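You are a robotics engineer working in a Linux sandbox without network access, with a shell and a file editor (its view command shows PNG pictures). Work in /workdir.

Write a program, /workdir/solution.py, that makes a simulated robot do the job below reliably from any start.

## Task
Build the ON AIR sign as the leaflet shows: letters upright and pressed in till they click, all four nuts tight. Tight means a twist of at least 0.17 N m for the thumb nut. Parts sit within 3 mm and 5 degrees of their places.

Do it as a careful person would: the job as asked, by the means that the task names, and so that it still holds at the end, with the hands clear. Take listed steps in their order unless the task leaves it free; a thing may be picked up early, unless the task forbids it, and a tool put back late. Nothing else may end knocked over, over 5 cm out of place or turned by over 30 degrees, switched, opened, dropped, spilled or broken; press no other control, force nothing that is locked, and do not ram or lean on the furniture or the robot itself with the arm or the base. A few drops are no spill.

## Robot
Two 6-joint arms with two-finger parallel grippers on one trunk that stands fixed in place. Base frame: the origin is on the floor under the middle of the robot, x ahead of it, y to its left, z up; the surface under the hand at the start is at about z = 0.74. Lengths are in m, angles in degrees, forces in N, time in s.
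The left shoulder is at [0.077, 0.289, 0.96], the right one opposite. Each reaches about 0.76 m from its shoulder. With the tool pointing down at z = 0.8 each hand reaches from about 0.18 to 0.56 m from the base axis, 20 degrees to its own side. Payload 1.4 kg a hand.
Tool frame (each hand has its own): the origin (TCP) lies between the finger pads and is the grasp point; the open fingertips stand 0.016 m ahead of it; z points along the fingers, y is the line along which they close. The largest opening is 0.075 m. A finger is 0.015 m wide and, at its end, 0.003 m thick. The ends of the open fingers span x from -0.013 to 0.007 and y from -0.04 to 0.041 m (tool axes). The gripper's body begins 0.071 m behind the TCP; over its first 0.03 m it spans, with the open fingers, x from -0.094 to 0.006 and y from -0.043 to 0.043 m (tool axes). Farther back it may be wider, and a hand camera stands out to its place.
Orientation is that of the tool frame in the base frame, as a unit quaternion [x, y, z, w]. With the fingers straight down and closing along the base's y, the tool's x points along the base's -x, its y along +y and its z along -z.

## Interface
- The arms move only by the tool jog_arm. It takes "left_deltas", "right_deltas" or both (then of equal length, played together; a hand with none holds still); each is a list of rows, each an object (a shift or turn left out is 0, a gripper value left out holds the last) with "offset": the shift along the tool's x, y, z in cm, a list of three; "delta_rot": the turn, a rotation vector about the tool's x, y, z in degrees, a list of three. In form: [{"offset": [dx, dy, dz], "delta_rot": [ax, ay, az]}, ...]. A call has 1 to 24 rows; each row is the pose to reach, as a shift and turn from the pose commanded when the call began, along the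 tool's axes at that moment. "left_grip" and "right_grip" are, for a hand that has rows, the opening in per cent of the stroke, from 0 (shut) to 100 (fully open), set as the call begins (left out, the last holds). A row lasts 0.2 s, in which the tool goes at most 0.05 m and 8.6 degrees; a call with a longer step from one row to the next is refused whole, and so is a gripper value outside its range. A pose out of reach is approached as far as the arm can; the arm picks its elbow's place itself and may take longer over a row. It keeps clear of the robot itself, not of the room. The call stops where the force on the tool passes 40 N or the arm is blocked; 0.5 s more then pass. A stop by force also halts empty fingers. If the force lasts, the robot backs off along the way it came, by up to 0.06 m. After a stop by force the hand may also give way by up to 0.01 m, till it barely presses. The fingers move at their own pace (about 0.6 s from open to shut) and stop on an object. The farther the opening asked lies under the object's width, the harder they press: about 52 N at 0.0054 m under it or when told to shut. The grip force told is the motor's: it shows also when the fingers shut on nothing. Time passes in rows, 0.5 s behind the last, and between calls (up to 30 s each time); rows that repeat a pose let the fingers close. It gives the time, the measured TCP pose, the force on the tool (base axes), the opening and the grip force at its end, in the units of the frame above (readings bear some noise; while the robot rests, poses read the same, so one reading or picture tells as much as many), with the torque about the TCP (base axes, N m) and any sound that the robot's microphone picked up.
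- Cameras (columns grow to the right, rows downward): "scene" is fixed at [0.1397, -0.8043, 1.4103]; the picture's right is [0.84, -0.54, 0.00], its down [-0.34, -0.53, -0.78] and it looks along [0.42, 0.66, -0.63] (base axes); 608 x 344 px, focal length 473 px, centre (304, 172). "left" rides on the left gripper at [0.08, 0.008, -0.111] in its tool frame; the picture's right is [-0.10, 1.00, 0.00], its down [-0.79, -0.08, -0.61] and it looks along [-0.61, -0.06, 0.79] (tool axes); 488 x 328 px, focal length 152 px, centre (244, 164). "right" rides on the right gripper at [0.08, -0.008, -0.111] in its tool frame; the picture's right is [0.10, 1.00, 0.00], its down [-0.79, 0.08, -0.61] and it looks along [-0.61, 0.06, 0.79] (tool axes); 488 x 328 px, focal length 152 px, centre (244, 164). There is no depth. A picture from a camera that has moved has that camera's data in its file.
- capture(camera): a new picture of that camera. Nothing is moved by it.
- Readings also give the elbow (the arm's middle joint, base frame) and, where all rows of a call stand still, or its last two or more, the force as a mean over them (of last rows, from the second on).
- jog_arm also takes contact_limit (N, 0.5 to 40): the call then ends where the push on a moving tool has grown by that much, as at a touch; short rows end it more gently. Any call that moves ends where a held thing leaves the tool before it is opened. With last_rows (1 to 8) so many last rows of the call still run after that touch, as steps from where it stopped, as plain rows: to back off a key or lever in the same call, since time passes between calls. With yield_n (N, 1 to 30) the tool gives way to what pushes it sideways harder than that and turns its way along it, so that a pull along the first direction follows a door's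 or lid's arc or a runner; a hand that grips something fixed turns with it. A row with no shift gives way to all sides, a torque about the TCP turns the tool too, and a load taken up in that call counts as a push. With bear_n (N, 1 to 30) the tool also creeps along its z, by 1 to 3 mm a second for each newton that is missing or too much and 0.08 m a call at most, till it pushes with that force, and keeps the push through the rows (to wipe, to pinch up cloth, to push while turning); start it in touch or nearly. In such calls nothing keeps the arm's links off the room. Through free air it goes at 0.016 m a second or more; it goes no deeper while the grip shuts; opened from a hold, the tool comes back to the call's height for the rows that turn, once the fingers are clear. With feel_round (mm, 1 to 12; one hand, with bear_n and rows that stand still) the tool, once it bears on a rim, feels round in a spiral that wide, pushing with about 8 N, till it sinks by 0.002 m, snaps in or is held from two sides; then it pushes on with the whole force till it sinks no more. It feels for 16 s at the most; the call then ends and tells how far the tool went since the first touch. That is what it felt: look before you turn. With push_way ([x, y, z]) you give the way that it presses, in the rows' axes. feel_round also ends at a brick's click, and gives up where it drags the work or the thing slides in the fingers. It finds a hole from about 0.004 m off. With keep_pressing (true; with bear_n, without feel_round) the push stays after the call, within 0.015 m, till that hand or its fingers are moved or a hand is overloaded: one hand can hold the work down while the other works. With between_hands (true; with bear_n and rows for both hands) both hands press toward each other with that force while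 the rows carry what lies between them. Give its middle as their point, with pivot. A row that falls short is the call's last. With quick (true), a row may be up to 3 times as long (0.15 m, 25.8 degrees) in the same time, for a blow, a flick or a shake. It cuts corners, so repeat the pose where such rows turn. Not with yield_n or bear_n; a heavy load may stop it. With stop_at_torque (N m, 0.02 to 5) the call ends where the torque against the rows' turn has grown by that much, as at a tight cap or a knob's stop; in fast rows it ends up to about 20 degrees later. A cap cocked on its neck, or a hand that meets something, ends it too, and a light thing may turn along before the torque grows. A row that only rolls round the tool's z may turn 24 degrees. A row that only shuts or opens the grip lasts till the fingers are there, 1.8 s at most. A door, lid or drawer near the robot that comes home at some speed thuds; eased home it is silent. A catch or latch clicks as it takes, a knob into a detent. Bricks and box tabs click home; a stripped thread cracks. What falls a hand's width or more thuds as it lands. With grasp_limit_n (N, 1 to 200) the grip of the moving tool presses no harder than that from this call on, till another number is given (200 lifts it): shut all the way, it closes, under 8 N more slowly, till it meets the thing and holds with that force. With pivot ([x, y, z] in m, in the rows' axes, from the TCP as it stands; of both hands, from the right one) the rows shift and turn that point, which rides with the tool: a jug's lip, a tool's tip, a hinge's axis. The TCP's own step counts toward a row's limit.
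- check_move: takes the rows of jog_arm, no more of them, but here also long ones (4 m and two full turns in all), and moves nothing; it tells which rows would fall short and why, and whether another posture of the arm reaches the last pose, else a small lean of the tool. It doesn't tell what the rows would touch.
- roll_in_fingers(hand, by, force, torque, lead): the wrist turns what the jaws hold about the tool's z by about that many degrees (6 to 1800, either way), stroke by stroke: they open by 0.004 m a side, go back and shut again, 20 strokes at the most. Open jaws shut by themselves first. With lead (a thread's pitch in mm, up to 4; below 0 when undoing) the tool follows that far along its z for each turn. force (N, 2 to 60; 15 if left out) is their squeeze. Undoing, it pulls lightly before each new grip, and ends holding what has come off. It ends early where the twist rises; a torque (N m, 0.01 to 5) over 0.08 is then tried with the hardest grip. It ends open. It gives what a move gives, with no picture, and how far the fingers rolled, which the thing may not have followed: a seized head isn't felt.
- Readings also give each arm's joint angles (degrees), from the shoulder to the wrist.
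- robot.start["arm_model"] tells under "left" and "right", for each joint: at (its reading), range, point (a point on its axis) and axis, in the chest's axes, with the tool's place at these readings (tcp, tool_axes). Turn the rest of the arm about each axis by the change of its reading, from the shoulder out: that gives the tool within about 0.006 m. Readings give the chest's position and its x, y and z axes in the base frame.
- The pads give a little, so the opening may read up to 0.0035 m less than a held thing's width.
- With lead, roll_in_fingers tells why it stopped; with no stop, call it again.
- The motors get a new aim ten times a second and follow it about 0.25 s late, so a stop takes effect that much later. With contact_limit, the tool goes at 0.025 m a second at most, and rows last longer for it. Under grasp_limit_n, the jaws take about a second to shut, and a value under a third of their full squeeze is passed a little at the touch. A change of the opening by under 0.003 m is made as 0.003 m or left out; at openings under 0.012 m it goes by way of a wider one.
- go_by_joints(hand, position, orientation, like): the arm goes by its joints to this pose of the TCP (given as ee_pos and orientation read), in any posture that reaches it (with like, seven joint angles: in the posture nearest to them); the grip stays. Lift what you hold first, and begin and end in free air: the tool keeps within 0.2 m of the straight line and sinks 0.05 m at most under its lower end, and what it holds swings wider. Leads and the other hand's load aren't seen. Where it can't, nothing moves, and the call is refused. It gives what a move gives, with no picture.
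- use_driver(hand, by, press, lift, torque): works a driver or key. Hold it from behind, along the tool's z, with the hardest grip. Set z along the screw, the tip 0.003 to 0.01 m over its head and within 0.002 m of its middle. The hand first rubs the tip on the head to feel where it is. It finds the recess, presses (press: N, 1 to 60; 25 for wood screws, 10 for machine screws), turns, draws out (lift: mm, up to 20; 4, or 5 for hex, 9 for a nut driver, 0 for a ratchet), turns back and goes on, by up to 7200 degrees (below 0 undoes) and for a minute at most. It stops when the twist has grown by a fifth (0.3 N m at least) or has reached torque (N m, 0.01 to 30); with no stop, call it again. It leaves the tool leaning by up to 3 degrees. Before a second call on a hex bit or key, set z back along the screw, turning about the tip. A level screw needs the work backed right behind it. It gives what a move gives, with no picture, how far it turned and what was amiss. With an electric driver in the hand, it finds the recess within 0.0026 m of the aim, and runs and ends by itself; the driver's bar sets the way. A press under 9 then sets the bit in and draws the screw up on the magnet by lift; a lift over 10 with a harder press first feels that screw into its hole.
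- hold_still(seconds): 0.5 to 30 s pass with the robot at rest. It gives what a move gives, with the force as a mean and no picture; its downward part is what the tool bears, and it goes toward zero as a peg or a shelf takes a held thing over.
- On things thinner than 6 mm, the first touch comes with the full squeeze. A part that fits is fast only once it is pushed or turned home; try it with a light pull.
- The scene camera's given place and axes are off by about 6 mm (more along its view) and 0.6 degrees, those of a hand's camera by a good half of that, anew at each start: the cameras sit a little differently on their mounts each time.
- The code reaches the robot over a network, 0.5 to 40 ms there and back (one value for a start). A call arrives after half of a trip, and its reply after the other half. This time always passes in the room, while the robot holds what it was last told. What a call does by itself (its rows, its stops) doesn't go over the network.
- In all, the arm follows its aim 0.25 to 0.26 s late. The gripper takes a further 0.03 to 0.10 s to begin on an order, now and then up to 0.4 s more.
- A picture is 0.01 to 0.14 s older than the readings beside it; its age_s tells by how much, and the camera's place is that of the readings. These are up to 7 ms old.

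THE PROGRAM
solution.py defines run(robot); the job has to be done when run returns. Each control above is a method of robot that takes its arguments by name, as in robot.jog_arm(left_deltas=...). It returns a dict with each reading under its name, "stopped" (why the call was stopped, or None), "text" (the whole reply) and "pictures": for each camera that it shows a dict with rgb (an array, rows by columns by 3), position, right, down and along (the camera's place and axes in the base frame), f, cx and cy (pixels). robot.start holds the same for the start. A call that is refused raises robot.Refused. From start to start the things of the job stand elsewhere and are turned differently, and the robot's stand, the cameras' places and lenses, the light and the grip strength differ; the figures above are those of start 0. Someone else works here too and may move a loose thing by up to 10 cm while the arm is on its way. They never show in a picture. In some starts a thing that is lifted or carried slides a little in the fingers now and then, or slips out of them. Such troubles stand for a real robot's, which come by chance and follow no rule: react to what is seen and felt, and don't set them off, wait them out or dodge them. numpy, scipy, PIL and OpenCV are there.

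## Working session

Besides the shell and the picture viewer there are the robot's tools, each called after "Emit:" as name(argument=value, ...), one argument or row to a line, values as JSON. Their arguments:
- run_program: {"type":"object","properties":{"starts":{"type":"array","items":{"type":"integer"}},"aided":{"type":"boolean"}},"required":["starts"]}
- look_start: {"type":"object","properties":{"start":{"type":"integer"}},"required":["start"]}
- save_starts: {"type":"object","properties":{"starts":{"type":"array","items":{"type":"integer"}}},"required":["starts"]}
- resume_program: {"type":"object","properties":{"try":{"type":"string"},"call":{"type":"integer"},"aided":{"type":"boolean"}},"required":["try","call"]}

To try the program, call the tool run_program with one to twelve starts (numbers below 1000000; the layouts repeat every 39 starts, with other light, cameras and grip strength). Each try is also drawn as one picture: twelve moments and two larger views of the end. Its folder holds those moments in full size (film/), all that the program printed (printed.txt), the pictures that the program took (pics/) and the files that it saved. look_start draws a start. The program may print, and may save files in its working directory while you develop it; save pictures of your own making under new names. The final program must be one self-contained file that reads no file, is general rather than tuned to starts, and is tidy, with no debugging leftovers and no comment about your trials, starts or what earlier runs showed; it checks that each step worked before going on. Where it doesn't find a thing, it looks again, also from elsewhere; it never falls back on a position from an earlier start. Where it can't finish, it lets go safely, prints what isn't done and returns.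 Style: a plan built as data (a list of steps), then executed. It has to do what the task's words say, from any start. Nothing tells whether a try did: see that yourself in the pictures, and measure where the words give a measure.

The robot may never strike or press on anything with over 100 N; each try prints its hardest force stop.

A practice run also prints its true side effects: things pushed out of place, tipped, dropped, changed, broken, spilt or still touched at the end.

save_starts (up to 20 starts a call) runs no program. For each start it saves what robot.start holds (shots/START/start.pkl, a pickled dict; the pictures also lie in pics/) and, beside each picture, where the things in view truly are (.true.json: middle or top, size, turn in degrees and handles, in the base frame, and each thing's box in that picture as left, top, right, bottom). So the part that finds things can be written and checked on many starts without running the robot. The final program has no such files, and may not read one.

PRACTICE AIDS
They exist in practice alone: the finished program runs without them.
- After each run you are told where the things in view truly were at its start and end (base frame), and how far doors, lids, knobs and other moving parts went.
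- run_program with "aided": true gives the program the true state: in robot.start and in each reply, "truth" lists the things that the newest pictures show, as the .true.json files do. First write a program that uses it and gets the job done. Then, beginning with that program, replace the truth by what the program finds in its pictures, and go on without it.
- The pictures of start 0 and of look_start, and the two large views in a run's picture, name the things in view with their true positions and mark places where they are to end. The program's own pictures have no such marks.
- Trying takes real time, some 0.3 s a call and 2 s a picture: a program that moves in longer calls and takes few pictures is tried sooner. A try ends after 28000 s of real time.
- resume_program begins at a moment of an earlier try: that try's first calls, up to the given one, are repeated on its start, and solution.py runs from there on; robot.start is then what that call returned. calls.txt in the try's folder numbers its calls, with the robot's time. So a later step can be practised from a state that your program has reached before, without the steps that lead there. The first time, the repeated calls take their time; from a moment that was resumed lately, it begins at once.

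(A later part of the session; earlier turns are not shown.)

Emit:
run_program(
  starts=[27,12,102,36,5,2,32,4,8,23],
  aided=true,
)

```text
start 27: the program ran to its end; ended at 481 s after 265 calls; force stops 0; side effects: none; picture: runs/083_start27/film.png
truly, at the start (base frame, m): sign case middle [0.367, -0.071, 0.768], turned -90.0 degrees; spacer sleeve middle [0.515, -0.233, 0.75], turned 10.0 degrees; spacer sleeve middle [0.304, -0.287, 0.75], turned -121.0 degrees; spacer sleeve middle [0.4, -0.428, 0.75], turned 0.0 degrees; spacer sleeve middle [0.268, -0.34, 0.75], turned 142.0 degrees; clear cover middle [0.499, -0.012, 0.802], turned -88.0 degrees; red letter tile middle [0.378, 0.413, 0.749], turned 106.0 degrees; orange letter tile middle [0.578, 0.12, 0.749], turned -12.0 degrees; yellow letter tile middle [0.403, 0.277, 0.749], turned 89.0 degrees; green letter tile middle [0.24, 0.181, 0.749], turned -24.0 degrees; blue letter tile middle [0.314, 0.315, 0.749], turned -2.0 degrees; thumb nut middle [0.246, -0.238, 0.747], turned -124.0 degrees; thumb nut middle [0.345, -0.369, 0.747], turned 157.0 degrees; thumb nut middle [0.504, -0.486, 0.747], turned -121.0 degrees; thumb nut middle [0.4, -0.348, 0.747], turned 10.0 degrees; cover stand middle [0.499, -0.012, 0.752], turned -88.0 degrees
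truly, at the end (base frame, m): sign case middle [0.367, -0.071, 0.768], turned -90.0 degrees; spacer sleeve middle [0.33, -0.233, 0.771], turned 54.0 degrees; spacer sleeve middle [0.404, 0.09, 0.771], turned 37.0 degrees; spacer sleeve middle [0.333, 0.09, 0.771], turned -23.0 degrees; spacer sleeve middle [0.402, -0.234, 0.771], turned 171.0 degrees; clear cover middle [0.367, -0.072, 0.783], turned -90.0 degrees; red letter tile middle [0.378, 0.413, 0.749], turned 106.0 degrees; orange letter tile middle [0.578, 0.12, 0.749], turned -12.0 degrees; yellow letter tile middle [0.403, 0.277, 0.749], turned 89.0 degrees; green letter tile middle [0.24, 0.181, 0.749], turned -24.0 degrees; blue letter tile middle [0.314, 0.315, 0.749], turned -2.0 degrees; thumb nut middle [0.246, -0.238, 0.747], turned -124.0 degrees; thumb nut middle [0.345, -0.369, 0.747], turned 157.0 degrees; thumb nut middle [0.504, -0.486, 0.747], turned -121.0 degrees; thumb nut middle [0.4, -0.348, 0.747], turned 10.0 degrees; cover stand middle [0.492, -0.011, 0.752], turned -88.0 degrees
Setback (put a sleeve on stud 1): the sleeve is not where it was
Setback (put a sleeve on stud 1): the arm was stopped on its way: stopped in row 5 (right hand): the held thing left the tool; the commanded pose is now the measured one

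start 12: the program ran to its end; ended at 315 s after 189 calls; force stops 0; side effects: none; picture: runs/083_start12/film.png
truly, at the start (base frame, m): sign case middle [0.371, -0.068, 0.768], turned 88.0 degrees; spacer sleeve middle [0.463, -0.325, 0.75], turned -172.0 degrees; spacer sleeve middle [0.307, -0.3, 0.75], turned -87.0 degrees; spacer sleeve middle [0.239, -0.229, 0.75], turned -99.0 degrees; spacer sleeve middle [0.438, -0.402, 0.75], turned 150.0 degrees; clear cover middle [0.515, -0.098, 0.802], turned -97.0 degrees; red letter tile middle [0.354, 0.322, 0.749], turned -82.0 degrees; orange letter tile middle [0.49, 0.29, 0.749], turned -71.0 degrees; yellow letter tile middle [0.577, 0.143, 0.749], turned -179.0 degrees; green letter tile middle [0.271, 0.185, 0.749], turned -136.0 degrees; blue letter tile middle [0.398, 0.179, 0.749], turned -131.0 degrees; thumb nut middle [0.299, -0.412, 0.747], turned 66.0 degrees; thumb nut middle [0.227, -0.176, 0.747], turned 7.0 degrees; thumb nut middle [0.24, -0.276, 0.747], turned -127.0 degrees; thumb nut middle [0.357, -0.462, 0.747], turned -31.0 degrees; cover stand middle [0.515, -0.098, 0.752], turned -97.0 degrees
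truly, at the end (base frame, m): sign case middle [0.371, -0.068, 0.768], turned 88.0 degrees; spacer sleeve middle [0.411, 0.093, 0.771], turned 156.0 degrees; spacer sleeve middle [0.331, -0.228, 0.771], turned -74.0 degrees; spacer sleeve middle [0.34, 0.095, 0.771], turned -175.0 degrees; spacer sleeve middle [0.402, -0.23, 0.771], turned -116.0 degrees; clear cover middle [0.37, -0.068, 0.783], turned -92.0 degrees; red letter tile middle [0.354, 0.322, 0.749], turned -82.0 degrees; orange letter tile middle [0.49, 0.29, 0.749], turned -71.0 degrees; yellow letter tile middle [0.577, 0.143, 0.749], turned -179.0 degrees; blue letter tile middle [0.398, 0.179, 0.749], turned -131.0 degrees; thumb nut middle [0.299, -0.412, 0.747], turned 66.0 degrees; thumb nut middle [0.227, -0.176, 0.747], turned 7.0 degrees; thumb nut middle [0.24, -0.276, 0.747], turned -127.0 degrees; thumb nut middle [0.357, -0.462, 0.747], turned -31.0 degrees; cover stand middle [0.51, -0.098, 0.752], turned -97.0 degrees; sign leaflet middle [0.714, -0.257, 0.873], turned -82.0 degrees

start 102: the program ran to its end; ended at 350 s after 210 calls; force stops 0; side effects: none; picture: runs/083_start102/film.png
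truly, at the start (base frame, m): sign case middle [0.318, 0.069, 0.768], turned 73.0 degrees; spacer sleeve middle [0.441, -0.266, 0.75], turned -24.0 degrees; spacer sleeve middle [0.274, -0.433, 0.75], turned 8.0 degrees; spacer sleeve middle [0.367, -0.161, 0.75], turned 85.0 degrees; spacer sleeve middle [0.291, -0.254, 0.75], turned 25.0 degrees; clear cover middle [0.478, 0.006, 0.802], turned -90.0 degrees; red letter tile middle [0.317, 0.34, 0.749], turned 53.0 degrees; orange letter tile middle [0.562, 0.178, 0.749], turned 122.0 degrees; yellow letter tile middle [0.601, 0.279, 0.749], turned 160.0 degrees; green letter tile middle [0.396, 0.331, 0.749], turned 15.0 degrees; blue letter tile middle [0.204, 0.309, 0.749], turned -115.0 degrees; thumb nut middle [0.422, -0.445, 0.747], turned -17.0 degrees; thumb nut middle [0.538, -0.15, 0.747], turned 164.0 degrees; thumb nut middle [0.531, -0.259, 0.747], turned -69.0 degrees; thumb nut middle [0.533, -0.196, 0.747], turned 1.0 degrees; cover stand middle [0.478, 0.006, 0.752], turned -90.0 degrees
truly, at the end (base frame, m): sign case middle [0.318, 0.069, 0.768], turned 73.0 degrees; spacer sleeve middle [0.236, -0.075, 0.771], turned 50.0 degrees; spacer sleeve middle [0.399, 0.214, 0.771], turned -111.0 degrees; spacer sleeve middle [0.33, 0.235, 0.771], turned 7.0 degrees; clear cover middle [0.317, 0.069, 0.783], turned -107.0 degrees; red letter tile middle [0.317, 0.34, 0.749], turned 53.0 degrees; orange letter tile middle [0.562, 0.178, 0.749], turned 122.0 degrees; yellow letter tile middle [0.601, 0.279, 0.749], turned 160.0 degrees; green letter tile middle [0.396, 0.331, 0.749], turned 15.0 degrees; blue letter tile middle [0.204, 0.309, 0.749], turned -115.0 degrees; thumb nut middle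 [0.422, -0.445, 0.747], turned -17.0 degrees; thumb nut middle [0.538, -0.15, 0.747], turned 164.0 degrees; thumb nut middle [0.531, -0.259, 0.747], turned -69.0 degrees; thumb nut middle [0.533, -0.196, 0.747], turned 1.0 degrees; cover stand middle [0.473, 0.008, 0.752], turned -90.0 degrees; sign leaflet middle [0.718, -0.122, 0.873], turned -96.0 degrees

start 36: the program ran to its end; ended at 377 s after 233 calls; force stops 0; side effects: none; picture: runs/083_start36/film.png
truly, at the start (base frame, m): sign case middle [0.355, -0.203, 0.768], turned -98.0 degrees; spacer sleeve middle [0.496, -0.333, 0.75], turned -46.0 degrees; spacer sleeve middle [0.475, -0.45, 0.75], turned 70.0 degrees; spacer sleeve middle [0.272, -0.421, 0.75], turned -114.0 degrees; spacer sleeve middle [0.522, -0.491, 0.75], turned 39.0 degrees; clear cover middle [0.497, -0.109, 0.802], turned -94.0 degrees; red letter tile middle [0.46, 0.29, 0.749], turned -46.0 degrees; orange letter tile middle [0.273, 0.213, 0.749], turned 42.0 degrees; yellow letter tile middle [0.572, 0.111, 0.749], turned 33.0 degrees; green letter tile middle [0.363, 0.134, 0.749], turned 142.0 degrees; blue letter tile middle [0.492, 0.141, 0.749], turned 129.0 degrees; thumb nut middle [0.552, -0.341, 0.747], turned -92.0 degrees; thumb nut middle [0.388, -0.506, 0.747], turned 103.0 degrees; thumb nut middle [0.519, -0.427, 0.747], turned -112.0 degrees; thumb nut middle [0.344, -0.421, 0.747], turned 168.0 degrees; cover stand middle [0.497, -0.109, 0.752], turned -94.0 degrees
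truly, at the end (base frame, m): sign case middle [0.355, -0.203, 0.768], turned -98.0 degrees; spacer sleeve middle [0.368, -0.368, 0.771], turned -31.0 degrees; spacer sleeve middle [0.413, -0.048, 0.771], turned 150.0 degrees; spacer sleeve middle [0.342, -0.038, 0.771], turned 16.0 degrees; spacer sleeve middle [0.297, -0.359, 0.771], turned -30.0 degrees; clear cover middle [0.355, -0.202, 0.783], turned -98.0 degrees; red letter tile middle [0.46, 0.29, 0.749], turned -46.0 degrees; orange letter tile middle [0.273, 0.213, 0.749], turned 42.0 degrees; yellow letter tile middle [0.572, 0.111, 0.749], turned 33.0 degrees; green letter tile middle [0.363, 0.134, 0.749], turned 142.0 degrees; blue letter tile middle [0.492, 0.141, 0.749], turned 129.0 degrees; thumb nut middle [0.552, -0.341, 0.747], turned -92.0 degrees; thumb nut middle [0.388, -0.506, 0.747], turned 103.0 degrees; thumb nut middle [0.519, -0.427, 0.747], turned -112.0 degrees; thumb nut middle [0.344, -0.421, 0.747], turned 168.0 degrees; cover stand middle [0.497, -0.109, 0.752], turned -94.0 degrees

start 5: the program ran to its end; ended at 737 s after 470 calls; force stops 0; side effects: none; picture: runs/083_start5/film.png
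truly, at the start (base frame, m): sign case middle [0.355, -0.085, 0.768], turned -87.0 degrees; spacer sleeve middle [0.185, -0.357, 0.75], turned -55.0 degrees; spacer sleeve middle [0.237, -0.344, 0.75], turned 5.0 degrees; spacer sleeve middle [0.19, -0.13, 0.75], turned 160.0 degrees; spacer sleeve middle [0.556, -0.248, 0.75], turned 165.0 degrees; clear cover middle [0.473, -0.083, 0.802], turned -89.0 degrees; red letter tile middle [0.215, -0.033, 0.749], turned -60.0 degrees; orange letter tile middle [0.536, 0.082, 0.749], turned 179.0 degrees; yellow letter tile middle [0.557, -0.107, 0.749], turned 3.0 degrees; green letter tile middle [0.313, 0.272, 0.749], turned 175.0 degrees; blue letter tile middle [0.22, 0.138, 0.749], turned -139.0 degrees; thumb nut middle [0.346, -0.352, 0.747], turned 165.0 degrees; thumb nut middle [0.369, -0.445, 0.747], turned -30.0 degrees; thumb nut middle [0.298, -0.353, 0.747], turned 9.0 degrees; thumb nut middle [0.48, -0.383, 0.747], turned -158.0 degrees; cover stand middle [0.473, -0.083, 0.752], turned -89.0 degrees
truly, at the end (base frame, m): sign case middle [0.355, -0.085, 0.768], turned -87.0 degrees; spacer sleeve middle [0.328, -0.249, 0.771], turned -49.0 degrees; spacer sleeve middle [0.38, 0.079, 0.771], turned -143.0 degrees; spacer sleeve middle [0.4, -0.244, 0.771], turned 167.0 degrees; spacer sleeve middle [0.31, 0.075, 0.771], turned -153.0 degrees; clear cover middle [0.354, -0.084, 0.783], turned -86.0 degrees; red letter tile middle [0.215, -0.033, 0.749], turned -60.0 degrees; orange letter tile middle [0.536, 0.082, 0.749], turned 179.0 degrees; yellow letter tile middle [0.557, -0.107, 0.749], turned 3.0 degrees; green letter tile middle [0.313, 0.272, 0.749], turned 175.0 degrees; blue letter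 tile middle [0.22, 0.138, 0.749], turned -139.0 degrees; thumb nut middle [0.346, -0.352, 0.747], turned 165.0 degrees; thumb nut middle [0.369, -0.445, 0.747], turned -30.0 degrees; thumb nut middle [0.298, -0.353, 0.747], turned 9.0 degrees; thumb nut middle [0.48, -0.383, 0.747], turned -158.0 degrees; cover stand middle [0.471, -0.083, 0.752], turned -89.0 degrees
Setback (put a sleeve on stud 2): the sleeve does not go onto its place
Setback (put a sleeve on stud 3): the sleeve is not where it was

start 2: the program ran to its end; ended at 355 s after 219 calls; force stops 0; side effects: none; picture: runs/083_start2/film.png
truly, at the start (base frame, m): sign case middle [0.357, -0.099, 0.768], turned -91.0 degrees; spacer sleeve middle [0.252, 0.036, 0.75], turned 129.0 degrees; spacer sleeve middle [0.264, -0.202, 0.75], turned 138.0 degrees; spacer sleeve middle [0.193, -0.105, 0.75], turned 35.0 degrees; spacer sleeve middle [0.379, -0.425, 0.75], turned 100.0 degrees; clear cover middle [0.462, -0.104, 0.802], turned -88.0 degrees; red letter tile middle [0.44, 0.135, 0.749], turned 80.0 degrees; orange letter tile middle [0.27, 0.259, 0.749], turned 10.0 degrees; yellow letter tile middle [0.455, 0.251, 0.749], turned -43.0 degrees; green letter tile middle [0.343, 0.355, 0.749], turned -18.0 degrees; blue letter tile middle [0.241, 0.161, 0.749], turned -20.0 degrees; thumb nut middle [0.365, -0.369, 0.747], turned 90.0 degrees; thumb nut middle [0.442, -0.441, 0.747], turned -174.0 degrees; thumb nut middle [0.531, 0.001, 0.747], turned -157.0 degrees; thumb nut middle [0.298, -0.387, 0.747], turned 173.0 degrees; cover stand middle [0.462, -0.104, 0.752], turned -88.0 degrees
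truly, at the end (base frame, m): sign case middle [0.357, -0.099, 0.768], turned -91.0 degrees; spacer sleeve middle [0.397, 0.062, 0.771], turned 108.0 degrees; spacer sleeve middle [0.388, -0.261, 0.771], turned 153.0 degrees; spacer sleeve middle [0.317, -0.259, 0.771], turned 35.0 degrees; spacer sleeve middle [0.325, 0.065, 0.771], turned -145.0 degrees; clear cover middle [0.357, -0.097, 0.783], turned -91.0 degrees; red letter tile middle [0.44, 0.135, 0.749], turned 80.0 degrees; orange letter tile middle [0.27, 0.259, 0.749], turned 10.0 degrees; yellow letter tile middle [0.455, 0.251, 0.749], turned -43.0 degrees; green letter tile middle [0.343, 0.355, 0.749], turned -18.0 degrees; blue letter tile middle [0.241, 0.161, 0.749], turned -20.0 degrees; thumb nut middle [0.365, -0.369, 0.747], turned 90.0 degrees; thumb nut middle [0.442, -0.441, 0.747], turned -174.0 degrees; thumb nut middle [0.531, 0.001, 0.747], turned -157.0 degrees; thumb nut middle [0.298, -0.387, 0.747], turned 173.0 degrees; cover stand middle [0.46, -0.104, 0.752], turned -88.0 degrees

start 32: the program ran to its end; ended at 339 s after 205 calls; force stops 0; side effects: none; picture: runs/083_start32/film.png
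truly, at the start (base frame, m): sign case middle [0.35, -0.12, 0.768], turned -93.0 degrees; spacer sleeve middle [0.255, -0.173, 0.75], turned -95.0 degrees; spacer sleeve middle [0.396, -0.37, 0.75], turned 130.0 degrees; spacer sleeve middle [0.566, -0.27, 0.75], turned -74.0 degrees; spacer sleeve middle [0.194, -0.376, 0.75], turned -47.0 degrees; clear cover middle [0.486, -0.203, 0.802], turned -89.0 degrees; red letter tile middle [0.473, 0.107, 0.749], turned -2.0 degrees; orange letter tile middle [0.566, -0.074, 0.749], turned -159.0 degrees; yellow letter tile middle [0.288, 0.182, 0.749], turned 157.0 degrees; green letter tile middle [0.382, 0.273, 0.749], turned -161.0 degrees; blue letter tile middle [0.226, 0.001, 0.749], turned 174.0 degrees; thumb nut middle [0.192, -0.242, 0.747], turned 66.0 degrees; thumb nut middle [0.242, -0.087, 0.747], turned 5.0 degrees; thumb nut middle [0.358, -0.412, 0.747], turned -85.0 degrees; thumb nut middle [0.308, -0.389, 0.747], turned 103.0 degrees; cover stand middle [0.486, -0.203, 0.752], turned -89.0 degrees
truly, at the end (base frame, m): sign case middle [0.35, -0.12, 0.768], turned -93.0 degrees; spacer sleeve middle [0.393, 0.041, 0.771], turned -53.0 degrees; spacer sleeve middle [0.322, 0.044, 0.771], turned -96.0 degrees; spacer sleeve middle [0.379, -0.283, 0.771], turned -113.0 degrees; spacer sleeve middle [0.307, -0.279, 0.771], turned -29.0 degrees; clear cover middle [0.351, -0.12, 0.783], turned -93.0 degrees; red letter tile middle [0.473, 0.107, 0.749], turned -2.0 degrees; orange letter tile middle [0.566, -0.074, 0.749], turned -159.0 degrees; yellow letter tile middle [0.288, 0.182, 0.749], turned 157.0 degrees; green letter tile middle [0.382, 0.273, 0.749], turned -161.0 degrees; thumb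 nut middle [0.192, -0.242, 0.747], turned 66.0 degrees; thumb nut middle [0.242, -0.087, 0.747], turned 5.0 degrees; thumb nut middle [0.358, -0.412, 0.747], turned -85.0 degrees; thumb nut middle [0.308, -0.389, 0.747], turned 103.0 degrees; cover stand middle [0.485, -0.203, 0.752], turned -89.0 degrees; sign leaflet middle [0.733, -0.308, 0.873], turned -91.0 degrees

start 4: the program ran to its end; ended at 353 s after 208 calls; force stops 0; side effects: none; picture: runs/083_start4/film.png
truly, at the start (base frame, m): sign case middle [0.37, 0.048, 0.768], turned -90.0 degrees; spacer sleeve middle [0.57, -0.164, 0.75], turned -127.0 degrees; spacer sleeve middle [0.24, -0.082, 0.75], turned -135.0 degrees; spacer sleeve middle [0.554, -0.11, 0.75], turned 138.0 degrees; spacer sleeve middle [0.489, -0.334, 0.75], turned -36.0 degrees; clear cover middle [0.481, 0.023, 0.802], turned -88.0 degrees; red letter tile middle [0.284, 0.444, 0.749], turned 63.0 degrees; orange letter tile middle [0.226, 0.134, 0.749], turned -59.0 degrees; yellow letter tile middle [0.584, 0.132, 0.749], turned 50.0 degrees; green letter tile middle [0.401, 0.443, 0.749], turned -87.0 degrees; blue letter tile middle [0.274, 0.284, 0.749], turned 135.0 degrees; thumb nut middle [0.466, -0.208, 0.747], turned -131.0 degrees; thumb nut middle [0.609, -0.118, 0.747], turned -109.0 degrees; thumb nut middle [0.302, -0.238, 0.747], turned 102.0 degrees; thumb nut middle [0.388, -0.248, 0.747], turned 20.0 degrees; cover stand middle [0.481, 0.023, 0.752], turned -88.0 degrees
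truly, at the end (base frame, m): sign case middle [0.37, 0.048, 0.768], turned -89.0 degrees; spacer sleeve middle [0.336, -0.114, 0.771], turned 25.0 degrees; spacer sleeve middle [0.404, 0.209, 0.771], turned -153.0 degrees; spacer sleeve middle [0.333, 0.209, 0.771], turned -12.0 degrees; spacer sleeve middle [0.406, -0.114, 0.771], turned 56.0 degrees; clear cover middle [0.369, 0.047, 0.783], turned -90.0 degrees; red letter tile middle [0.284, 0.444, 0.749], turned 63.0 degrees; orange letter tile middle [0.226, 0.134, 0.749], turned -59.0 degrees; yellow letter tile middle [0.584, 0.132, 0.749], turned 50.0 degrees; green letter tile middle [0.401, 0.443, 0.749], turned -87.0 degrees; blue letter tile middle [0.274, 0.284, 0.749], turned 135.0 degrees; thumb nut middle [0.466, -0.208, 0.747], turned -131.0 degrees; thumb nut middle [0.609, -0.118, 0.747], turned -109.0 degrees; thumb nut middle [0.302, -0.238, 0.747], turned 102.0 degrees; thumb nut middle [0.388, -0.248, 0.747], turned 20.0 degrees; cover stand middle [0.478, 0.024, 0.752], turned -88.0 degrees

start 8: the program ran to its end; ended at 521 s after 311 calls; force stops 0; side effects: none; picture: runs/083_start8/film.png
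truly, at the start (base frame, m): sign case middle [0.401, -0.079, 0.768], turned -90.0 degrees; spacer sleeve middle [0.51, -0.416, 0.75], turned -167.0 degrees; spacer sleeve middle [0.409, -0.298, 0.75], turned -166.0 degrees; spacer sleeve middle [0.584, -0.259, 0.75], turned 115.0 degrees; spacer sleeve middle [0.226, -0.041, 0.75], turned -143.0 degrees; clear cover middle [0.514, 0.013, 0.802], turned -86.0 degrees; red letter tile middle [0.558, 0.289, 0.749], turned 123.0 degrees; orange letter tile middle [0.341, 0.268, 0.749], turned -107.0 degrees; yellow letter tile middle [0.286, 0.015, 0.749], turned 87.0 degrees; green letter tile middle [0.592, 0.044, 0.749], turned 5.0 degrees; blue letter tile middle [0.422, 0.182, 0.749], turned 25.0 degrees; thumb nut middle [0.198, -0.112, 0.747], turned -124.0 degrees; thumb nut middle [0.327, -0.429, 0.747], turned -82.0 degrees; thumb nut middle [0.264, -0.262, 0.747], turned 53.0 degrees; thumb nut middle [0.278, -0.063, 0.747], turned 168.0 degrees; cover stand middle [0.514, 0.013, 0.752], turned -86.0 degrees
truly, at the end (base frame, m): sign case middle [0.401, -0.079, 0.768], turned -90.0 degrees; spacer sleeve middle [0.437, -0.24, 0.771], turned -136.0 degrees; spacer sleeve middle [0.365, 0.083, 0.771], turned -179.0 degrees; spacer sleeve middle [0.365, -0.24, 0.771], turned -140.0 degrees; spacer sleeve middle [0.437, 0.084, 0.771], turned 84.0 degrees; clear cover middle [0.4, -0.079, 0.783], turned -90.0 degrees; red letter tile middle [0.558, 0.289, 0.749], turned 123.0 degrees; orange letter tile middle [0.341, 0.268, 0.749], turned -107.0 degrees; yellow letter tile middle [0.286, 0.015, 0.749], turned 87.0 degrees; green letter tile middle [0.592, 0.044, 0.749], turned 5.0 degrees; blue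 letter tile middle [0.422, 0.182, 0.749], turned 25.0 degrees; thumb nut middle [0.198, -0.112, 0.747], turned -124.0 degrees; thumb nut middle [0.327, -0.429, 0.747], turned -82.0 degrees; thumb nut middle [0.264, -0.262, 0.747], turned 53.0 degrees; thumb nut middle [0.278, -0.063, 0.747], turned 168.0 degrees; cover stand middle [0.508, 0.013, 0.752], turned -86.0 degrees
Setback (put a sleeve on stud 1): the sleeve is not in the fingers

start 23: the program ran to its end; ended at 407 s after 256 calls; force stops 0; side effects: none; picture: runs/083_start23/film.png
truly, at the start (base frame, m): sign case middle [0.444, -0.047, 0.768], turned 89.0 degrees; spacer sleeve middle [0.606, -0.377, 0.75], turned 120.0 degrees; spacer sleeve middle [0.34, -0.037, 0.75], turned -2.0 degrees; spacer sleeve middle [0.328, -0.204, 0.75], turned -101.0 degrees; spacer sleeve middle [0.538, -0.354, 0.75], turned -180.0 degrees; clear cover middle [0.604, -0.04, 0.802], turned -85.0 degrees; red letter tile middle [0.285, 0.02, 0.749], turned 79.0 degrees; orange letter tile middle [0.495, 0.186, 0.749], turned -72.0 degrees; yellow letter tile middle [0.535, 0.257, 0.749], turned 73.0 degrees; green letter tile middle [0.647, 0.197, 0.749], turned 131.0 degrees; blue letter tile middle [0.324, 0.144, 0.749], turned -7.0 degrees; thumb nut middle [0.578, -0.315, 0.747], turned 166.0 degrees; thumb nut middle [0.435, -0.303, 0.747], turned -85.0 degrees; thumb nut middle [0.324, -0.366, 0.747], turned -110.0 degrees; thumb nut middle [0.354, -0.469, 0.747], turned 116.0 degrees; cover stand middle [0.604, -0.04, 0.752], turned -85.0 degrees
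truly, at the end (base frame, m): sign case middle [0.444, -0.047, 0.768], turned 89.0 degrees; spacer sleeve middle [0.483, 0.114, 0.771], turned 153.0 degrees; spacer sleeve middle [0.405, -0.208, 0.771], turned -46.0 degrees; spacer sleeve middle [0.476, -0.21, 0.771], turned -99.0 degrees; spacer sleeve middle [0.412, 0.115, 0.771], turned 98.0 degrees; clear cover middle [0.445, -0.046, 0.783], turned -91.0 degrees; red letter tile middle [0.285, 0.02, 0.749], turned 79.0 degrees; orange letter tile middle [0.495, 0.186, 0.749], turned -72.0 degrees; yellow letter tile middle [0.535, 0.257, 0.749], turned 73.0 degrees; green letter tile middle [0.647, 0.197, 0.749], turned 131.0 degrees; blue letter tile middle [0.324, 0.144, 0.749], turned -7.0 degrees; thumb nut middle [0.578, -0.315, 0.747], turned 166.0 degrees; thumb nut middle [0.435, -0.303, 0.747], turned -85.0 degrees; thumb nut middle [0.324, -0.366, 0.747], turned -110.0 degrees; thumb nut middle [0.354, -0.469, 0.747], turned 116.0 degrees; cover stand middle [0.596, -0.027, 0.752], turned -85.0 degrees
```

```bash
cd /workdir; for d in runs/083_*; do echo == $d $(grep -c '^COVER ' $d/log.txt) looks; grep TRACE $d/log.txt | sed -n '1,5p;7p;10p' | cut -c7-; done
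```

```text
== runs/083_start102 3 looks
left [28, 12] [-80. -46.  -0. -88.  24. -24.]
w 4.6 F [-0.6  0.4 -1.1] T -0.02 [-0.  4. 74.] yaw 0 tilt 27 tool [-83. -22.  96.]
w 4.8 F [-0.4  6.  14. ] T 0.59 [ 0.  3. 67.] yaw 0 tilt 24 tool [-83. -26.  85.]
w 13.0 F [1.2 0.5 0.1] T 0.02 [ 0.  2. 58.] yaw 0 tilt 19 tool [-82. -32.  78.]
w 33.9 F [-1.7  0.2 -2.1] T -0.02 [ 0.  2. 57.] yaw 0 tilt 18 tool [-81. -25.  85.]
w 75.0 F [-1.3  0.8 -1. ] T -0.01 [ 1.  1. 52.] yaw 0 tilt 11 tool [-81. -18.  91.]
w 75.0 F [ 0.4 -1.3 -1.4] T 0.0 [ 0. -1. 43.] yaw 0 tilt 0 tool [-85. -34. 129.]
== runs/083_start12 3 looks
right [28, 12] [  0. -47.  -0. -89. -16.  16.]
w 4.6 F [ 0.6  0.2 -2.6] T -0.03 [-0.  4. 71.] yaw 0 tilt 27 tool [ -3. -32.  92.]
w 4.6 F [-6.1 -4.3  3.9] T 0.44 [-1.  4. 68.] yaw 0 tilt 24 tool [ -3. -32.  87.]
w 12.8 F [-0.2 -0.9 -0.3] T 0.0 [-2.  3. 60.] yaw 0 tilt 21 tool [ -5. -33.  79.]
w 33.9 F [ 0.2  0.2 -2.1] T -0.03 [-2.  2. 58.] yaw 0 tilt 18 tool [ -6. -31.  84.]
w 75.0 F [-1.5  0.1 -1.7] T 0.03 [-2.  2. 53.] yaw 0 tilt 12 tool [ -9. -22.  92.]
w 74.8 F [-0.2 -0.3 -0.4] T -0.03 [ 0. -1. 43.] yaw 0 tilt 0 tool [ -4. -44. 131.]
== runs/083_start2 3 looks
right [32, 12] [  0. -46.  -0. -90.  -0.  -0.]
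w 4.7 F [-1.1 -0.8 -1. ] T 0.04 [-2.  6. 79.] yaw -1 tilt 31 tool [  1. -35. 103.]
w 4.7 F [-2.3  0.5  5.3] T 0.29 [-2.  4. 70.] yaw 0 tilt 27 tool [  2. -39.  91.]
w 14.8 F [ 0.4  0.4 -0.1] T 0.0 [-1.  2. 59.] yaw 0 tilt 19 tool [  6. -43.  79.]
w 34.7 F [-1.5 -1.3 -2.6] T -0.02 [-1.  1. 56.] yaw 0 tilt 16 tool [  4. -38.  82.]
w 74.9 F [-2.6 -1.   0.3] T 0.01 [-2. -0. 49.] yaw 0 tilt 7 tool [  4. -31.  84.]
w 74.9 F [ 1.   0.1 -0.3] T 0.01 [-2. -0. 43.] yaw 0 tilt 0 tool [  2. -46. 130.]
== runs/083_start23 3 looks
left [20, 12] [-40. -47.   0.  30. 110. 110.]
w 4.6 F [-0.5  0.1 -1. ] T 0.01 [ 1.  3. 72.] yaw 0 tilt 20 tool [-42. -42.  89.]
w 4.6 F [-0.1  1.7 -0.7] T 0.02 [-0.  2. 60.] yaw 0 tilt 20 tool [-41. -44.  78.]
w 11.8 F [ 1.1 -0.3 -1.7] T -0.01 [-0.  2. 60.] yaw 0 tilt 21 tool [-42. -43.  82.]
w 32.9 F [-0.2 -0.3 -1.9] T -0.03 [ 1.  2. 58.] yaw 0 tilt 19 tool [-41. -41.  90.]
w 75.0 F [-2.1  0.2 -1.9] T 0.03 [ 1.  2. 54.] yaw 0 tilt 14 tool [-39. -34.  99.]
w 75.0 F [-0.1  0.3 -1.9] T 0.0 [-1.  1. 43.] yaw 0 tilt 0 tool [-42. -51. 144.]
== runs/083_start27 3 looks
left [28, 12] [  0. -47.  -0.  30. 110. 110.]
w 4.8 F [ 0.7  0.  -0.8] T 0.03 [ 1.  4. 76.] yaw 0 tilt 27 tool [ -2. -18.  94.]
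w 4.8 F [-3.7  3.7  3.1] T -0.44 [ 1.  4. 69.] yaw 0 tilt 26 tool [ -2. -19.  85.]
w 14.8 F [ 0.4 -0.5 -0.5] T 0.05 [ 1.  3. 61.] yaw 0 tilt 22 tool [ -2. -21.  79.]
w 34.9 F [-0.7  1.2 -0.1] T 0.0 [ 1.  2. 56.] yaw 0 tilt 16 tool [ -2. -21.  79.]
w 75.0 F [-2.   0.5 -3.4] T -0.04 [ 2.  1. 50.] yaw 0 tilt 8 tool [ -0. -14.  85.]
w 75.0 F [-0.3  0.  -1.2] T -0.02 [ 1.  0. 43.] yaw 0 tilt 0 tool [ -1. -33. 132.]
== runs/083_start32 3 looks
right [28, 12] [  0. -46.  -0. -89.  16. -16.]
w 4.7 F [ 0.3 -0.3 -0.4] T 0.02 [-0.  5. 78.] yaw 0 tilt 29 tool [  1. -24. 100.]
w 4.7 F [-2.9 -2.2  3.3] T 0.21 [-0.  4. 69.] yaw 0 tilt 26 tool [  1. -25.  88.]
w 12.7 F [-0.8  0.9 -0.6] T 0.03 [-0.  3. 63.] yaw 0 tilt 22 tool [  1. -27.  82.]
w 33.8 F [-0.7  1.3 -1.3] T -0.05 [-0.  2. 58.] yaw 0 tilt 19 tool [  1. -24.  85.]
w 75.0 F [-1.5  0.1 -1.7] T -0.01 [-1.  2. 53.] yaw 0 tilt 12 tool [  0. -16.  92.]
w 74.9 F [ 0.8  0.2 -1.7] T 0.0 [-0.  1. 43.] yaw 0 tilt 0 tool [  1. -32. 134.]
== runs/083_start36 3 looks
right [32, 12] [  0. -46.  -0. -90.  -0.  -0.]
w 4.8 F [-0.1  0.6 -0.8] T -0.08 [ 0.  6. 76.] yaw 0 tilt 31 tool [ -4. -25.  99.]
w 4.8 F [-5.3 -0.6  9.1] T 0.6 [-1.  4. 70.] yaw 0 tilt 26 tool [ -3. -28.  88.]
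w 15.9 F [-1.5  0.2  0.4] T 0.0 [-1.  2. 59.] yaw 0 tilt 20 tool [ -4. -31.  78.]
w 35.9 F [-2.3  1.9 -2.2] T 0.0 [-1.  2. 55.] yaw 0 tilt 15 tool [ -4. -29.  79.]
w 75.1 F [-2.9  0.9 -2.9] T 0.02 [-1.  1. 48.] yaw 0 tilt 6 tool [ -5. -21.  81.]
w 75.1 F [ 0.4 -0.5 -0.9] T -0.03 [-1. -0. 43.] yaw 0 tilt 0 tool [ -3. -38. 128.]
== runs/083_start4 3 looks
left [28, 12] [-20. -47.   0.  11. 122. 122.]
w 4.8 F [ 1.3  0.6 -1.9] T -0.13 [ 0.  4. 74.] yaw 0 tilt 27 tool [-23. -32.  93.]
w 4.8 F [-3.3  3.8  3.9] T -0.65 [ 0.  3. 69.] yaw 0 tilt 24 tool [-22. -33.  85.]
w 13.7 F [-1.   0.  -0.5] T 0.0 [ 1.  2. 60.] yaw 0 tilt 21 tool [-22. -35.  79.]
w 33.7 F [-0.2 -0.1 -1.9] T -0.04 [ 1.  2. 58.] yaw 0 tilt 18 tool [-19. -31.  82.]
w 75.0 F [-2.3  0.9 -0.7] T -0.05 [ 1. -0. 50.] yaw 0 tilt 8 tool [-20. -26.  83.]
w 74.9 F [ 0.   0.7 -0.4] T 0.03 [ 1. -1. 43.] yaw -1 tilt 0 tool [-19. -44. 131.]
== runs/083_start5 3 looks
right [32, 12] [  0. -46.  -0. -90.  -0.  -0.]
w 4.6 F [ 0.   0.1 -1.4] T 0.13 [ 0.  5. 74.] yaw 0 tilt 31 tool [  5. -34.  97.]
w 4.6 F [-4.8 -1.5  6. ] T 0.5 [-1.  4. 70.] yaw 0 tilt 27 tool [  3. -36.  89.]
w 15.8 F [-1.  -0.5 -0.6] T 0.01 [ 0.  2. 59.] yaw 0 tilt 20 tool [  5. -39.  78.]
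w 36.0 F [-1.9 -1.9 -3. ] T 0.02 [ 0.  1. 56.] yaw 0 tilt 16 tool [  3. -35.  81.]
w 74.9 F [-3.   0.  -0.1] T 0.03 [-1.  0. 49.] yaw 0 tilt 8 tool [  2. -27.  83.]
w 74.9 F [ 0.1  0.1 -1.2] T -0.01 [-1. -1. 43.] yaw 1 tilt 0 tool [  2. -47. 127.]
== runs/083_start8 3 looks
left [24, 12] [  0. -47.  -0.  21. 116. 116.]
w 4.7 F [ 1.1  1.5 -0.6] T -0.03 [ 1.  4. 71.] yaw 0 tilt 23 tool [-13. -32.  87.]
w 4.7 F [-1.6  4.5  1.6] T -0.62 [ 1.  3. 68.] yaw 0 tilt 22 tool [-13. -33.  82.]
w 13.0 F [-0.1  1.9 -0.7] T -0.04 [ 1.  3. 61.] yaw 0 tilt 22 tool [-13. -33.  79.]
w 33.8 F [-0.2  0.6 -3.2] T -0.07 [ 1.  2. 58.] yaw 0 tilt 18 tool [-12. -32.  84.]
w 74.9 F [-1.5  0.3 -2.3] T -0.03 [ 1.  1. 50.] yaw 0 tilt 8 tool [-12. -27.  87.]
w 74.9 F [ 0.4  0.5 -0.6] T 0.0 [-0. -1. 43.] yaw 0 tilt 0 tool [-12. -52. 131.]
```

```bash
cd /workdir && cp -r src src_083 && cat hl.sh sl.sh; ./hl.sh 083_start5 200 | sed -n 1,140p
```

```text
#!/bin/bash
# hl.sh run [width]: high-level log
R=runs/$1; [ -d $R ] || R=$(ls -d runs/$1* | tail -1)
grep -v "^  #\|^ALIGHT\|^STROKE\|^LOOK\|^CHECKP\|^TOUCH\|^RELAY\|^TURNING" $R/log.txt | sed 's/np.float64//g; s/array(//g; s/carry_out //g; s/([0-9.]*s)//; s/\([0-9]\{3\}\)\.[0-9]*/\1/g' | tr -s ' ' | grep -v "^SINK ((-0.005\|^SEE_STRAY_RING \[\]" | cut -c1-${2:-170}
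#!/bin/bash
# sl.sh run from to : log between two calls
R=runs/$1; [ -d $R ] || R=$(ls -d runs/$1* | tail -1)
awk -v a=$2 -v b=$3 '/^  #/{n=substr($1,2)+0} n>=a&&n<=b' $R/log.txt | sed "s/{'grasp_limit_n': \([0-9]*\), '[a-z]*_grip': \([0-9]*\)[^}]*}/G\1,\2/; s/ jog_//; s/; the commanded.*//; s/carry_out //g; s/ T [-0-9.]*//; s/([0-9.]*s)//" | tr -s ' ' | awk '/capture/{printf "(pic %s) ",$3;next}{print}' | cut -c1-${4:-200}
=====STEP 0 find the case and the parts cpu 1 real 0 sim 0.0
=====STEP 6 put a sleeve on stud 1 cpu 44 real 243 sim 63.0
TAKE ('right', 'sleeve', 0, [ 233, -345 , 739]), 'lean 0') 
PICK ('right', 'sleeve', 0, 0.018, [-0.6 , -0.02, 0.82, -0. , 0. , 0. ])) 
LOWER [-0.26 -0.79 29.15 -0.89 -0.16 -0.13] 
=====STEP 7 put a sleeve on stud 2 cpu 47 real 313 sim 143
TAKE ('right', 'sleeve', 0, [ 556, -249, 738]), 'lean 0') 
PICK ('right', 'sleeve', 0, 0.018, [ 0.95, -0.2 , -0.09, 0. , -0. , -0. ])) 
SETBACK the sleeve does not go onto its place < fit_sleeve g lower
PUT_DOWN ([299, 140 , 750 ]), 'lean 0', 'tool lean 0') 
RECOVERED [('O', [214, -33], 10), ('I', [317, 271], 6), ('R', [219, 140], 9), ('N', [533, 78], 11), ('A', [558, -113], 17), ('nut', [363, -446], 7), ('nut', [341, -353], 8), ('sleeve', [186, -130], 8)
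TAKE ('left', 'sleeve', 0, [303, 136, 740]), 'lean 0') 
PICK ('left', 'sleeve', 0, 0.018, [ 1.72, -0.47, 0.43, 0. , -0. , -0. ])) 
LOWER [-0.14 1.38 27.69 0.16 -0.5 -0.03] 
=====STEP 8 put a sleeve on stud 3 cpu 74 real 730 sim 485
SETBACK the sleeve is not where it was < fit_sleeve fetch g pick find
RECOVERED [('O', [213, -35], 17), ('I', [315, 270], 12), ('R', [219, 140], 15), ('N', [536, 77], 16), ('A', [555, -110], 20), ('nut', [363, -446], 10), ('nut', [340, -357], 13), ('nut', [471, -388], 1
INSPECT ('sleeve', [ 267, -126, 750]), 'lean 2', [([0.27, -0.126, 0.75], 0)]) 
TAKE ('right', 'sleeve', 0, [ 268, -126 , 741]), 'lean 0') 
PICK ('right', 'sleeve', 0, 0.018, [ 0.13, 0.17, -0.99, -0. , -0. , -0. ])) 
LOWER [-0.86 0.21 27.16 0.08 0.02 -0.01] 
=====STEP 9 put a sleeve on stud 4 cpu 99 real 845 sim 616
TAKE ('right', 'sleeve', -25, [ 180, -357, 740]), 'lean 0') 
PICK ('right', 'sleeve', -25, 0.018, [ 2.21, 0.1 , 1.16, -0. , 0. , -0. ])) 
PUT_DOWN ([ 281, -421, 750 ]), 'lean 0', 'tool lean 25') 
TAKE ('right', 'sleeve', 0, [ 281, -420, 740 ]), 'lean 0') 
PICK ('right', 'sleeve', 0, 0.018, [-0.13, -0.24, 0.82, 0. , -0. , 0. ])) 
LOWER [ 0.66 -0.2 28.19 -0.12 0.23 -0.07] 
=====STEP 10 lay the cover over the studs cpu 103 real 892 sim 675
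COVERWAY right [ 0. -46. 0. -90. -0. -0.] 0
TRACE right [32, 12] [ 0. -46. -0. -90. -0. -0.]
COVER left [ 2.08 -3.25 93.68 -34.02 -0.8 0.69] holes z [27.89 68.18 31.03 71.32] TRUE cover ([0.352, -0.087, 0.83], -86.0, 147, [0.797, 0.863]) case ([0.355, -0.085, 0.768], -87.0) [([0.471, -0.083, 
COVER left [ -1.36 4.73 90.01 -32.1 -0.33 0.32] holes z [26.12 64.38 27.41 65.67] TRUE cover ([0.359, -0.083, 0.826], -86.0, 149, [0.796, 0.857]) case ([0.355, -0.085, 0.768], -87.0) [([0.471, -0.083,
TRACE w 4.6 F [ 0. 0.1 -1.4] T 0.13 [ 0. 5. 74.] yaw 0 tilt 31 tool [ 5. -34. 97.]
TRACE w 4.6 F [-4.8 -1.5 6. ] T 0.5 [-1. 4. 70.] yaw 0 tilt 27 tool [ 3. -36. 89.]
TRACE w 15.8 F [-1. -0.5 -0.6] T 0.01 [ 0. 2. 59.] yaw 0 tilt 20 tool [ 5. -39. 78.]
TRACE w 36.0 F [-1.9 -1.9 -3. ] T 0.02 [ 0. 1. 56.] yaw 0 tilt 16 tool [ 3. -35. 81.]
TRACE w 55.1 F [-0.9 1. -1.8] T 0.01 [-1. 1. 53.] yaw 0 tilt 13 tool [ 3. -31. 84.]
TRACE w 74.9 F [-3. 0. -0.1] T 0.03 [-1. 0. 49.] yaw 0 tilt 8 tool [ 2. -27. 83.]
TRACE w 74.9 F [-0.2 0.1 -0.4] T 0.02 [-1. 1. 47.] yaw 0 tilt 4 tool [ 2. -27. 76.]
TRACE w 74.9 F [ 0.3 0.1 -0.8] T 0.0 [-1. -1. 43.] yaw 1 tilt 0 tool [ -0. -46. 78.]
TRACE w 74.9 F [ 0.1 0.1 -1.2] T -0.01 [-1. -1. 43.] yaw 1 tilt 0 tool [ 2. -47. 127]
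COVER right [-1.08 -0.49 44.52 -0.47 -0.23 0.06] holes z [-0.93 -0.34 0.37 0.96] TRUE cover ([0.354, -0.084, 0.783], -86.0, 180, [0.781, 0.786]) case ([0.355, -0.085, 0.768], -87.0) [([0.471, -0.083, 
```

```bash
cd /workdir && sed -n '/STEP 7/,/SETBACK/p' runs/083_start5/log.txt | grep "^TOUCH\|^LOOK" | tr -s ' ' | sed 's/([0-9.]*s)//; s/held sleeve//; s/LOOK//; s/TOUCH right sleeve/  ->/' | paste - - | cut -c1-220; echo; sed -n '/STEP 6/,/STEP 7/p' runs/083_start5/log.txt | grep "^TOUCH\|^LOOK" | tr -s ' ' | sed 's/([0-9.]*s)//; s/held sleeve//; s/LOOK//; s/TOUCH right sleeve/  ->/' | paste - - | cut -c1-220
```

```text
 case [-0.47 -0.35 -0.42 -0.07] 	TOUCH right None h -1.7 toolxy [-1.58 -2.4 ] yaw -0.0 rock -1.8 elbow 46 
  [-0.95 -0.2 23.09] in case [173.07 190.93 -1.74] lean 0.4 true [174.12 190.21 1. ] 0 	 case [ 0.42 -1.28 -0.37 -0.54]  [-0.73 -0.01 23.08] in case [-166.32 -40.98 73.01] lean 0.1 true [-160.06 -45.26 72. ] 0 
  -> h 0.9 toolxy [-1.27 -0.67] yaw 0.0 rock 1.5 elbow 65 	 case [ 0. -0.02 -0.15 -0.01]  [-0.84 0.02 23.1 ] in case [-162.64 -38.48 72.1 ] lean 1.0 true [-156.17 -41.55 72. ] 1 
  -> h -0.0 toolxy [-0.28 -0.65] yaw 0.1 rock 1.5 elbow 63 	 case [ 0.13 -0.02 0.03 -0.06]  [-0.79 0.02 23.09] in case [-163.39 -36.29 72.28] lean 1.0 true [-157.01 -39.78 72. ] 1 
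  -> h -0.3 toolxy [-1.38 -1.71] yaw 0.1 rock 1.5 elbow 63 	 case [-0.27 0.17 0.17 0. ]  [-0.82 -0.06 23.09] in case [-162.64 -36.25 70.96] lean 1.0 true [-156.06 -39.64 70. ] 1 
  -> h -0.3 toolxy [-0.96 -0.87] yaw 0.2 rock 1.5 elbow 64 	 case [ 0.23 0.15 0.15 -0.02]  [-0.87 -0.02 23.1 ] in case [-162.2 -37.07 71.19] lean 1.1 true [-156.09 -40.69 71. ] 1 
  -> h -1.0 toolxy [0.5 0.58] yaw 0.1 rock 1.5 elbow 64 	 case [ 0.52 0.68 0.08 -0.02]  [-0.89 -0.02 23.1 ] in case [-161.6 -37.42 71.71] lean 0.8 true [-155.1 -40.72 71. ] 1 
  -> h -0.6 toolxy [-1.45 -0.21] yaw 0.0 rock 1.5 elbow 64 	 case [ 0.6 0.21 0.18 -0.01]  [-0.87 0.06 23.08] in case [-161.45 -36.09 73.04] lean 1.0 true [-155.06 -39.68 73. ] 1 
  -> h -1.0 toolxy [-1.6 -0.07] yaw 0.1 rock 1.5 elbow 65 	 case [-0.08 0.2 0.14 0.03]  [-0.96 -0.03 23.07] in case [-160.26 -37.05 69.98] lean 1.1 true [-154.14 -40.61 70. ] 1 
  -> h -0.6 toolxy [-2.13 -0.46] yaw 0.0 rock 1.5 elbow 64 	 case [-0. 0.04 0.19 0.06]  [-1. -0.02 23.06] in case [-159.5 -37.69 71.93] lean 1.4 true [-153.22 -41.55 72. ] 1 
  -> h -0.5 toolxy [-1.1 1.05] yaw -0.2 rock 1.5 elbow 65 	 case [0.09 0.11 0.24 0.02]  [-1.01 -0.03 23.06] in case [-161.12 -36.67 73.71] lean 1.0 true [-155.14 -40.56 74. ] 1 
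  -> h -0.9 toolxy [-0.02 0.76] yaw -0.2 rock 1.5 elbow 65 	 case [ 0.11 0.31 0.25 -0.09]  [-1.03 -0.05 23.06] in case [-161.03 -36.74 71.77] lean 1.0 true [-155.05 -40.89 72. ] 1 
  -> h -0.8 toolxy [-1.09 0.98] yaw 0.0 rock 1.5 elbow 63 	 case [ 0.35 -0.16 0.03 -0.08]  [-1.02 -0. 23.05] in case [-163.22 -35.62 72.86] lean 1.2 true [-157.01 -39.76 73. ] 0 
  -> h -0.9 toolxy [-0.96 0.32] yaw 0.1 rock 1.5 elbow 64 	 case [0.55 0.14 0.01 0.02]  [-1.02 0. 23.05] in case [-160.69 -35.93 71.69] lean 0.9 true [-154.09 -39.63 72. ] 1 
  -> h -0.3 toolxy [-1.61 -0.67] yaw -0.2 rock 1.5 elbow 62 	 case [-0.59 -0.18 0.06 0.12]  [-1.01 0.04 23.04] in case [-163.16 -34.54 73.46] lean 0.9 true [-157.11 -38.17 73. ] 1 
  -> h -0.8 toolxy [-0.85 -0.43] yaw -0.1 rock 1.5 elbow 62 	 case [-0.29 -0.04 -0.03 0.11]  [-1.05 0. 23.05] in case [-162.54 -35.85 72.42] lean 1.1 true [-156.16 -39.22 72. ] 0 
  -> h -0.9 toolxy [-1.94 -0.09] yaw 0.1 rock 1.5 elbow 65 	 case [ 0.24 0.09 0.38 -0.01]  [-1.04 0.07 23.04] in case [-161.52 -37.59 72.17] lean 0.9 true [-155.13 -40.6 72. ] 1 
  -> h -1.3 toolxy [-1.08 -0.27] yaw -0.0 rock 1.5 elbow 65 	 case [ 0.44 0.27 0.22 -0.03]  [-1.04 0.05 23.05] in case [-159.59 -36.73 72.23] lean 0.7 true [-153.12 -40.74 72. ] 1 
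  -> h -0.9 toolxy [-0.33 0.34] yaw -0.0 rock 1.5 elbow 64 	 case [-0.1 0.18 0.11 0.08]  [-1.01 0.03 23.06] in case [-161.42 -35.27 71.58] lean 1.2 true [-155.1 -38.34 71. ] 1 
  -> h -0.5 toolxy [0.34 0.51] yaw -0.1 rock 1.5 elbow 63 	 case [ 0.05 -0.25 0.17 -0.01]  [-1.03 0.04 23.04] in case [-164.61 -35.62 72.09] lean 1.1 true [-158.08 -39.44 72. ] 1 
  -> h -0.6 toolxy [0.1 0.53] yaw -0.2 rock 1.5 elbow 62 	 case [-0.17 -0.31 -0.22 0.05]  [-1.06 0.02 23.05] in case [-165.93 -35.58 73.75] lean 0.9 true [-160.12 -39.17 74. ] 1 
  -> h -0.6 toolxy [-0.85 0.14] yaw 0.2 rock 1.5 elbow 64 	 case [ 0.02 -0.15 -0.08 -0.1 ]  [-1.03 0.06 23.04] in case [-162.27 -37.92 70.97] lean 1.2 true [-156.11 -41.79 71. ] 1 
  -> h -0.1 toolxy [-0.87 0.83] yaw 0.1 rock 1.5 elbow 62 	 case [ 0.72 0.05 0.11 -0.12]  [-1.08 0.06 23.06] in case [-163.33 -34.05 73.16] lean 0.9 true [-156.91 -37.81 73. ] 1 
  -> h -0.4 toolxy [ 0.53 -0.3 ] yaw -0.0 rock 1.5 elbow 63 	 case [ 0.02 -0.24 0.02 -0.06]  [-1.02 0.09 23.05] in case [-165.18 -34.6 72.14] lean 0.9 true [-158.99 -38.54 72. ] 1 
  -> h -0.6 toolxy [-0.35 0.67] yaw -0.1 rock 1.5 elbow 64 	 case [ 0.45 0.12 -0.28 -0.09]  [-1.03 0.06 23.04] in case [-160.31 -36.2 72.71] lean 0.9 true [-154.02 -39.88 72. ] 1 
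  -> h -0.4 toolxy [ 0.07 -0.19] yaw -0.2 rock 1.5 elbow 64 	 case [-0.05 -0.41 -0.12 -0.02]  [-1.03 0.05 23.04] in case [-162.36 -37.05 73.18] lean 0.7 true [-156.12 -40.58 73. ] 1 
  -> h -0.4 toolxy [-0.15 0.73] yaw 0.0 rock 1.5 elbow 62 	

 case [ 0.4 0.94 -0.18 -0.01] 	TOUCH right None h -0.1 toolxy [0.26 0.21] yaw -0.2 rock 0.2 elbow 154 
 case [-0.17 -0.54 -0.12 0.11]  [ 0.6 -0.02 22.18] in case [ 251.37 -130.78 0.11] lean 0.1 true [ 253.36 -128.76 0. ] 0 	 case [-0.15 0.11 -0.07 0.12]  [ 0.57 0.17 22.17] in case [-158.3 32.39 77.34] lean 0.4 true [-158.
  -> h 2.0 toolxy [1.05 0.63] yaw 0.3 rock 1.5 elbow 60 	 case [ 0.33 0.07 0.25 -0.05]  [ 0.57 0.14 22.15] in case [-158.4 32.69 70.41] lean 1.2 true [-158.86 29.89 69. ] 1 
  -> h -7.5 toolxy [-0.07 -0.74] yaw 0.1 rock 1.5 elbow 59 	 case [-0.34 0.1 0.55 0. ] 
```

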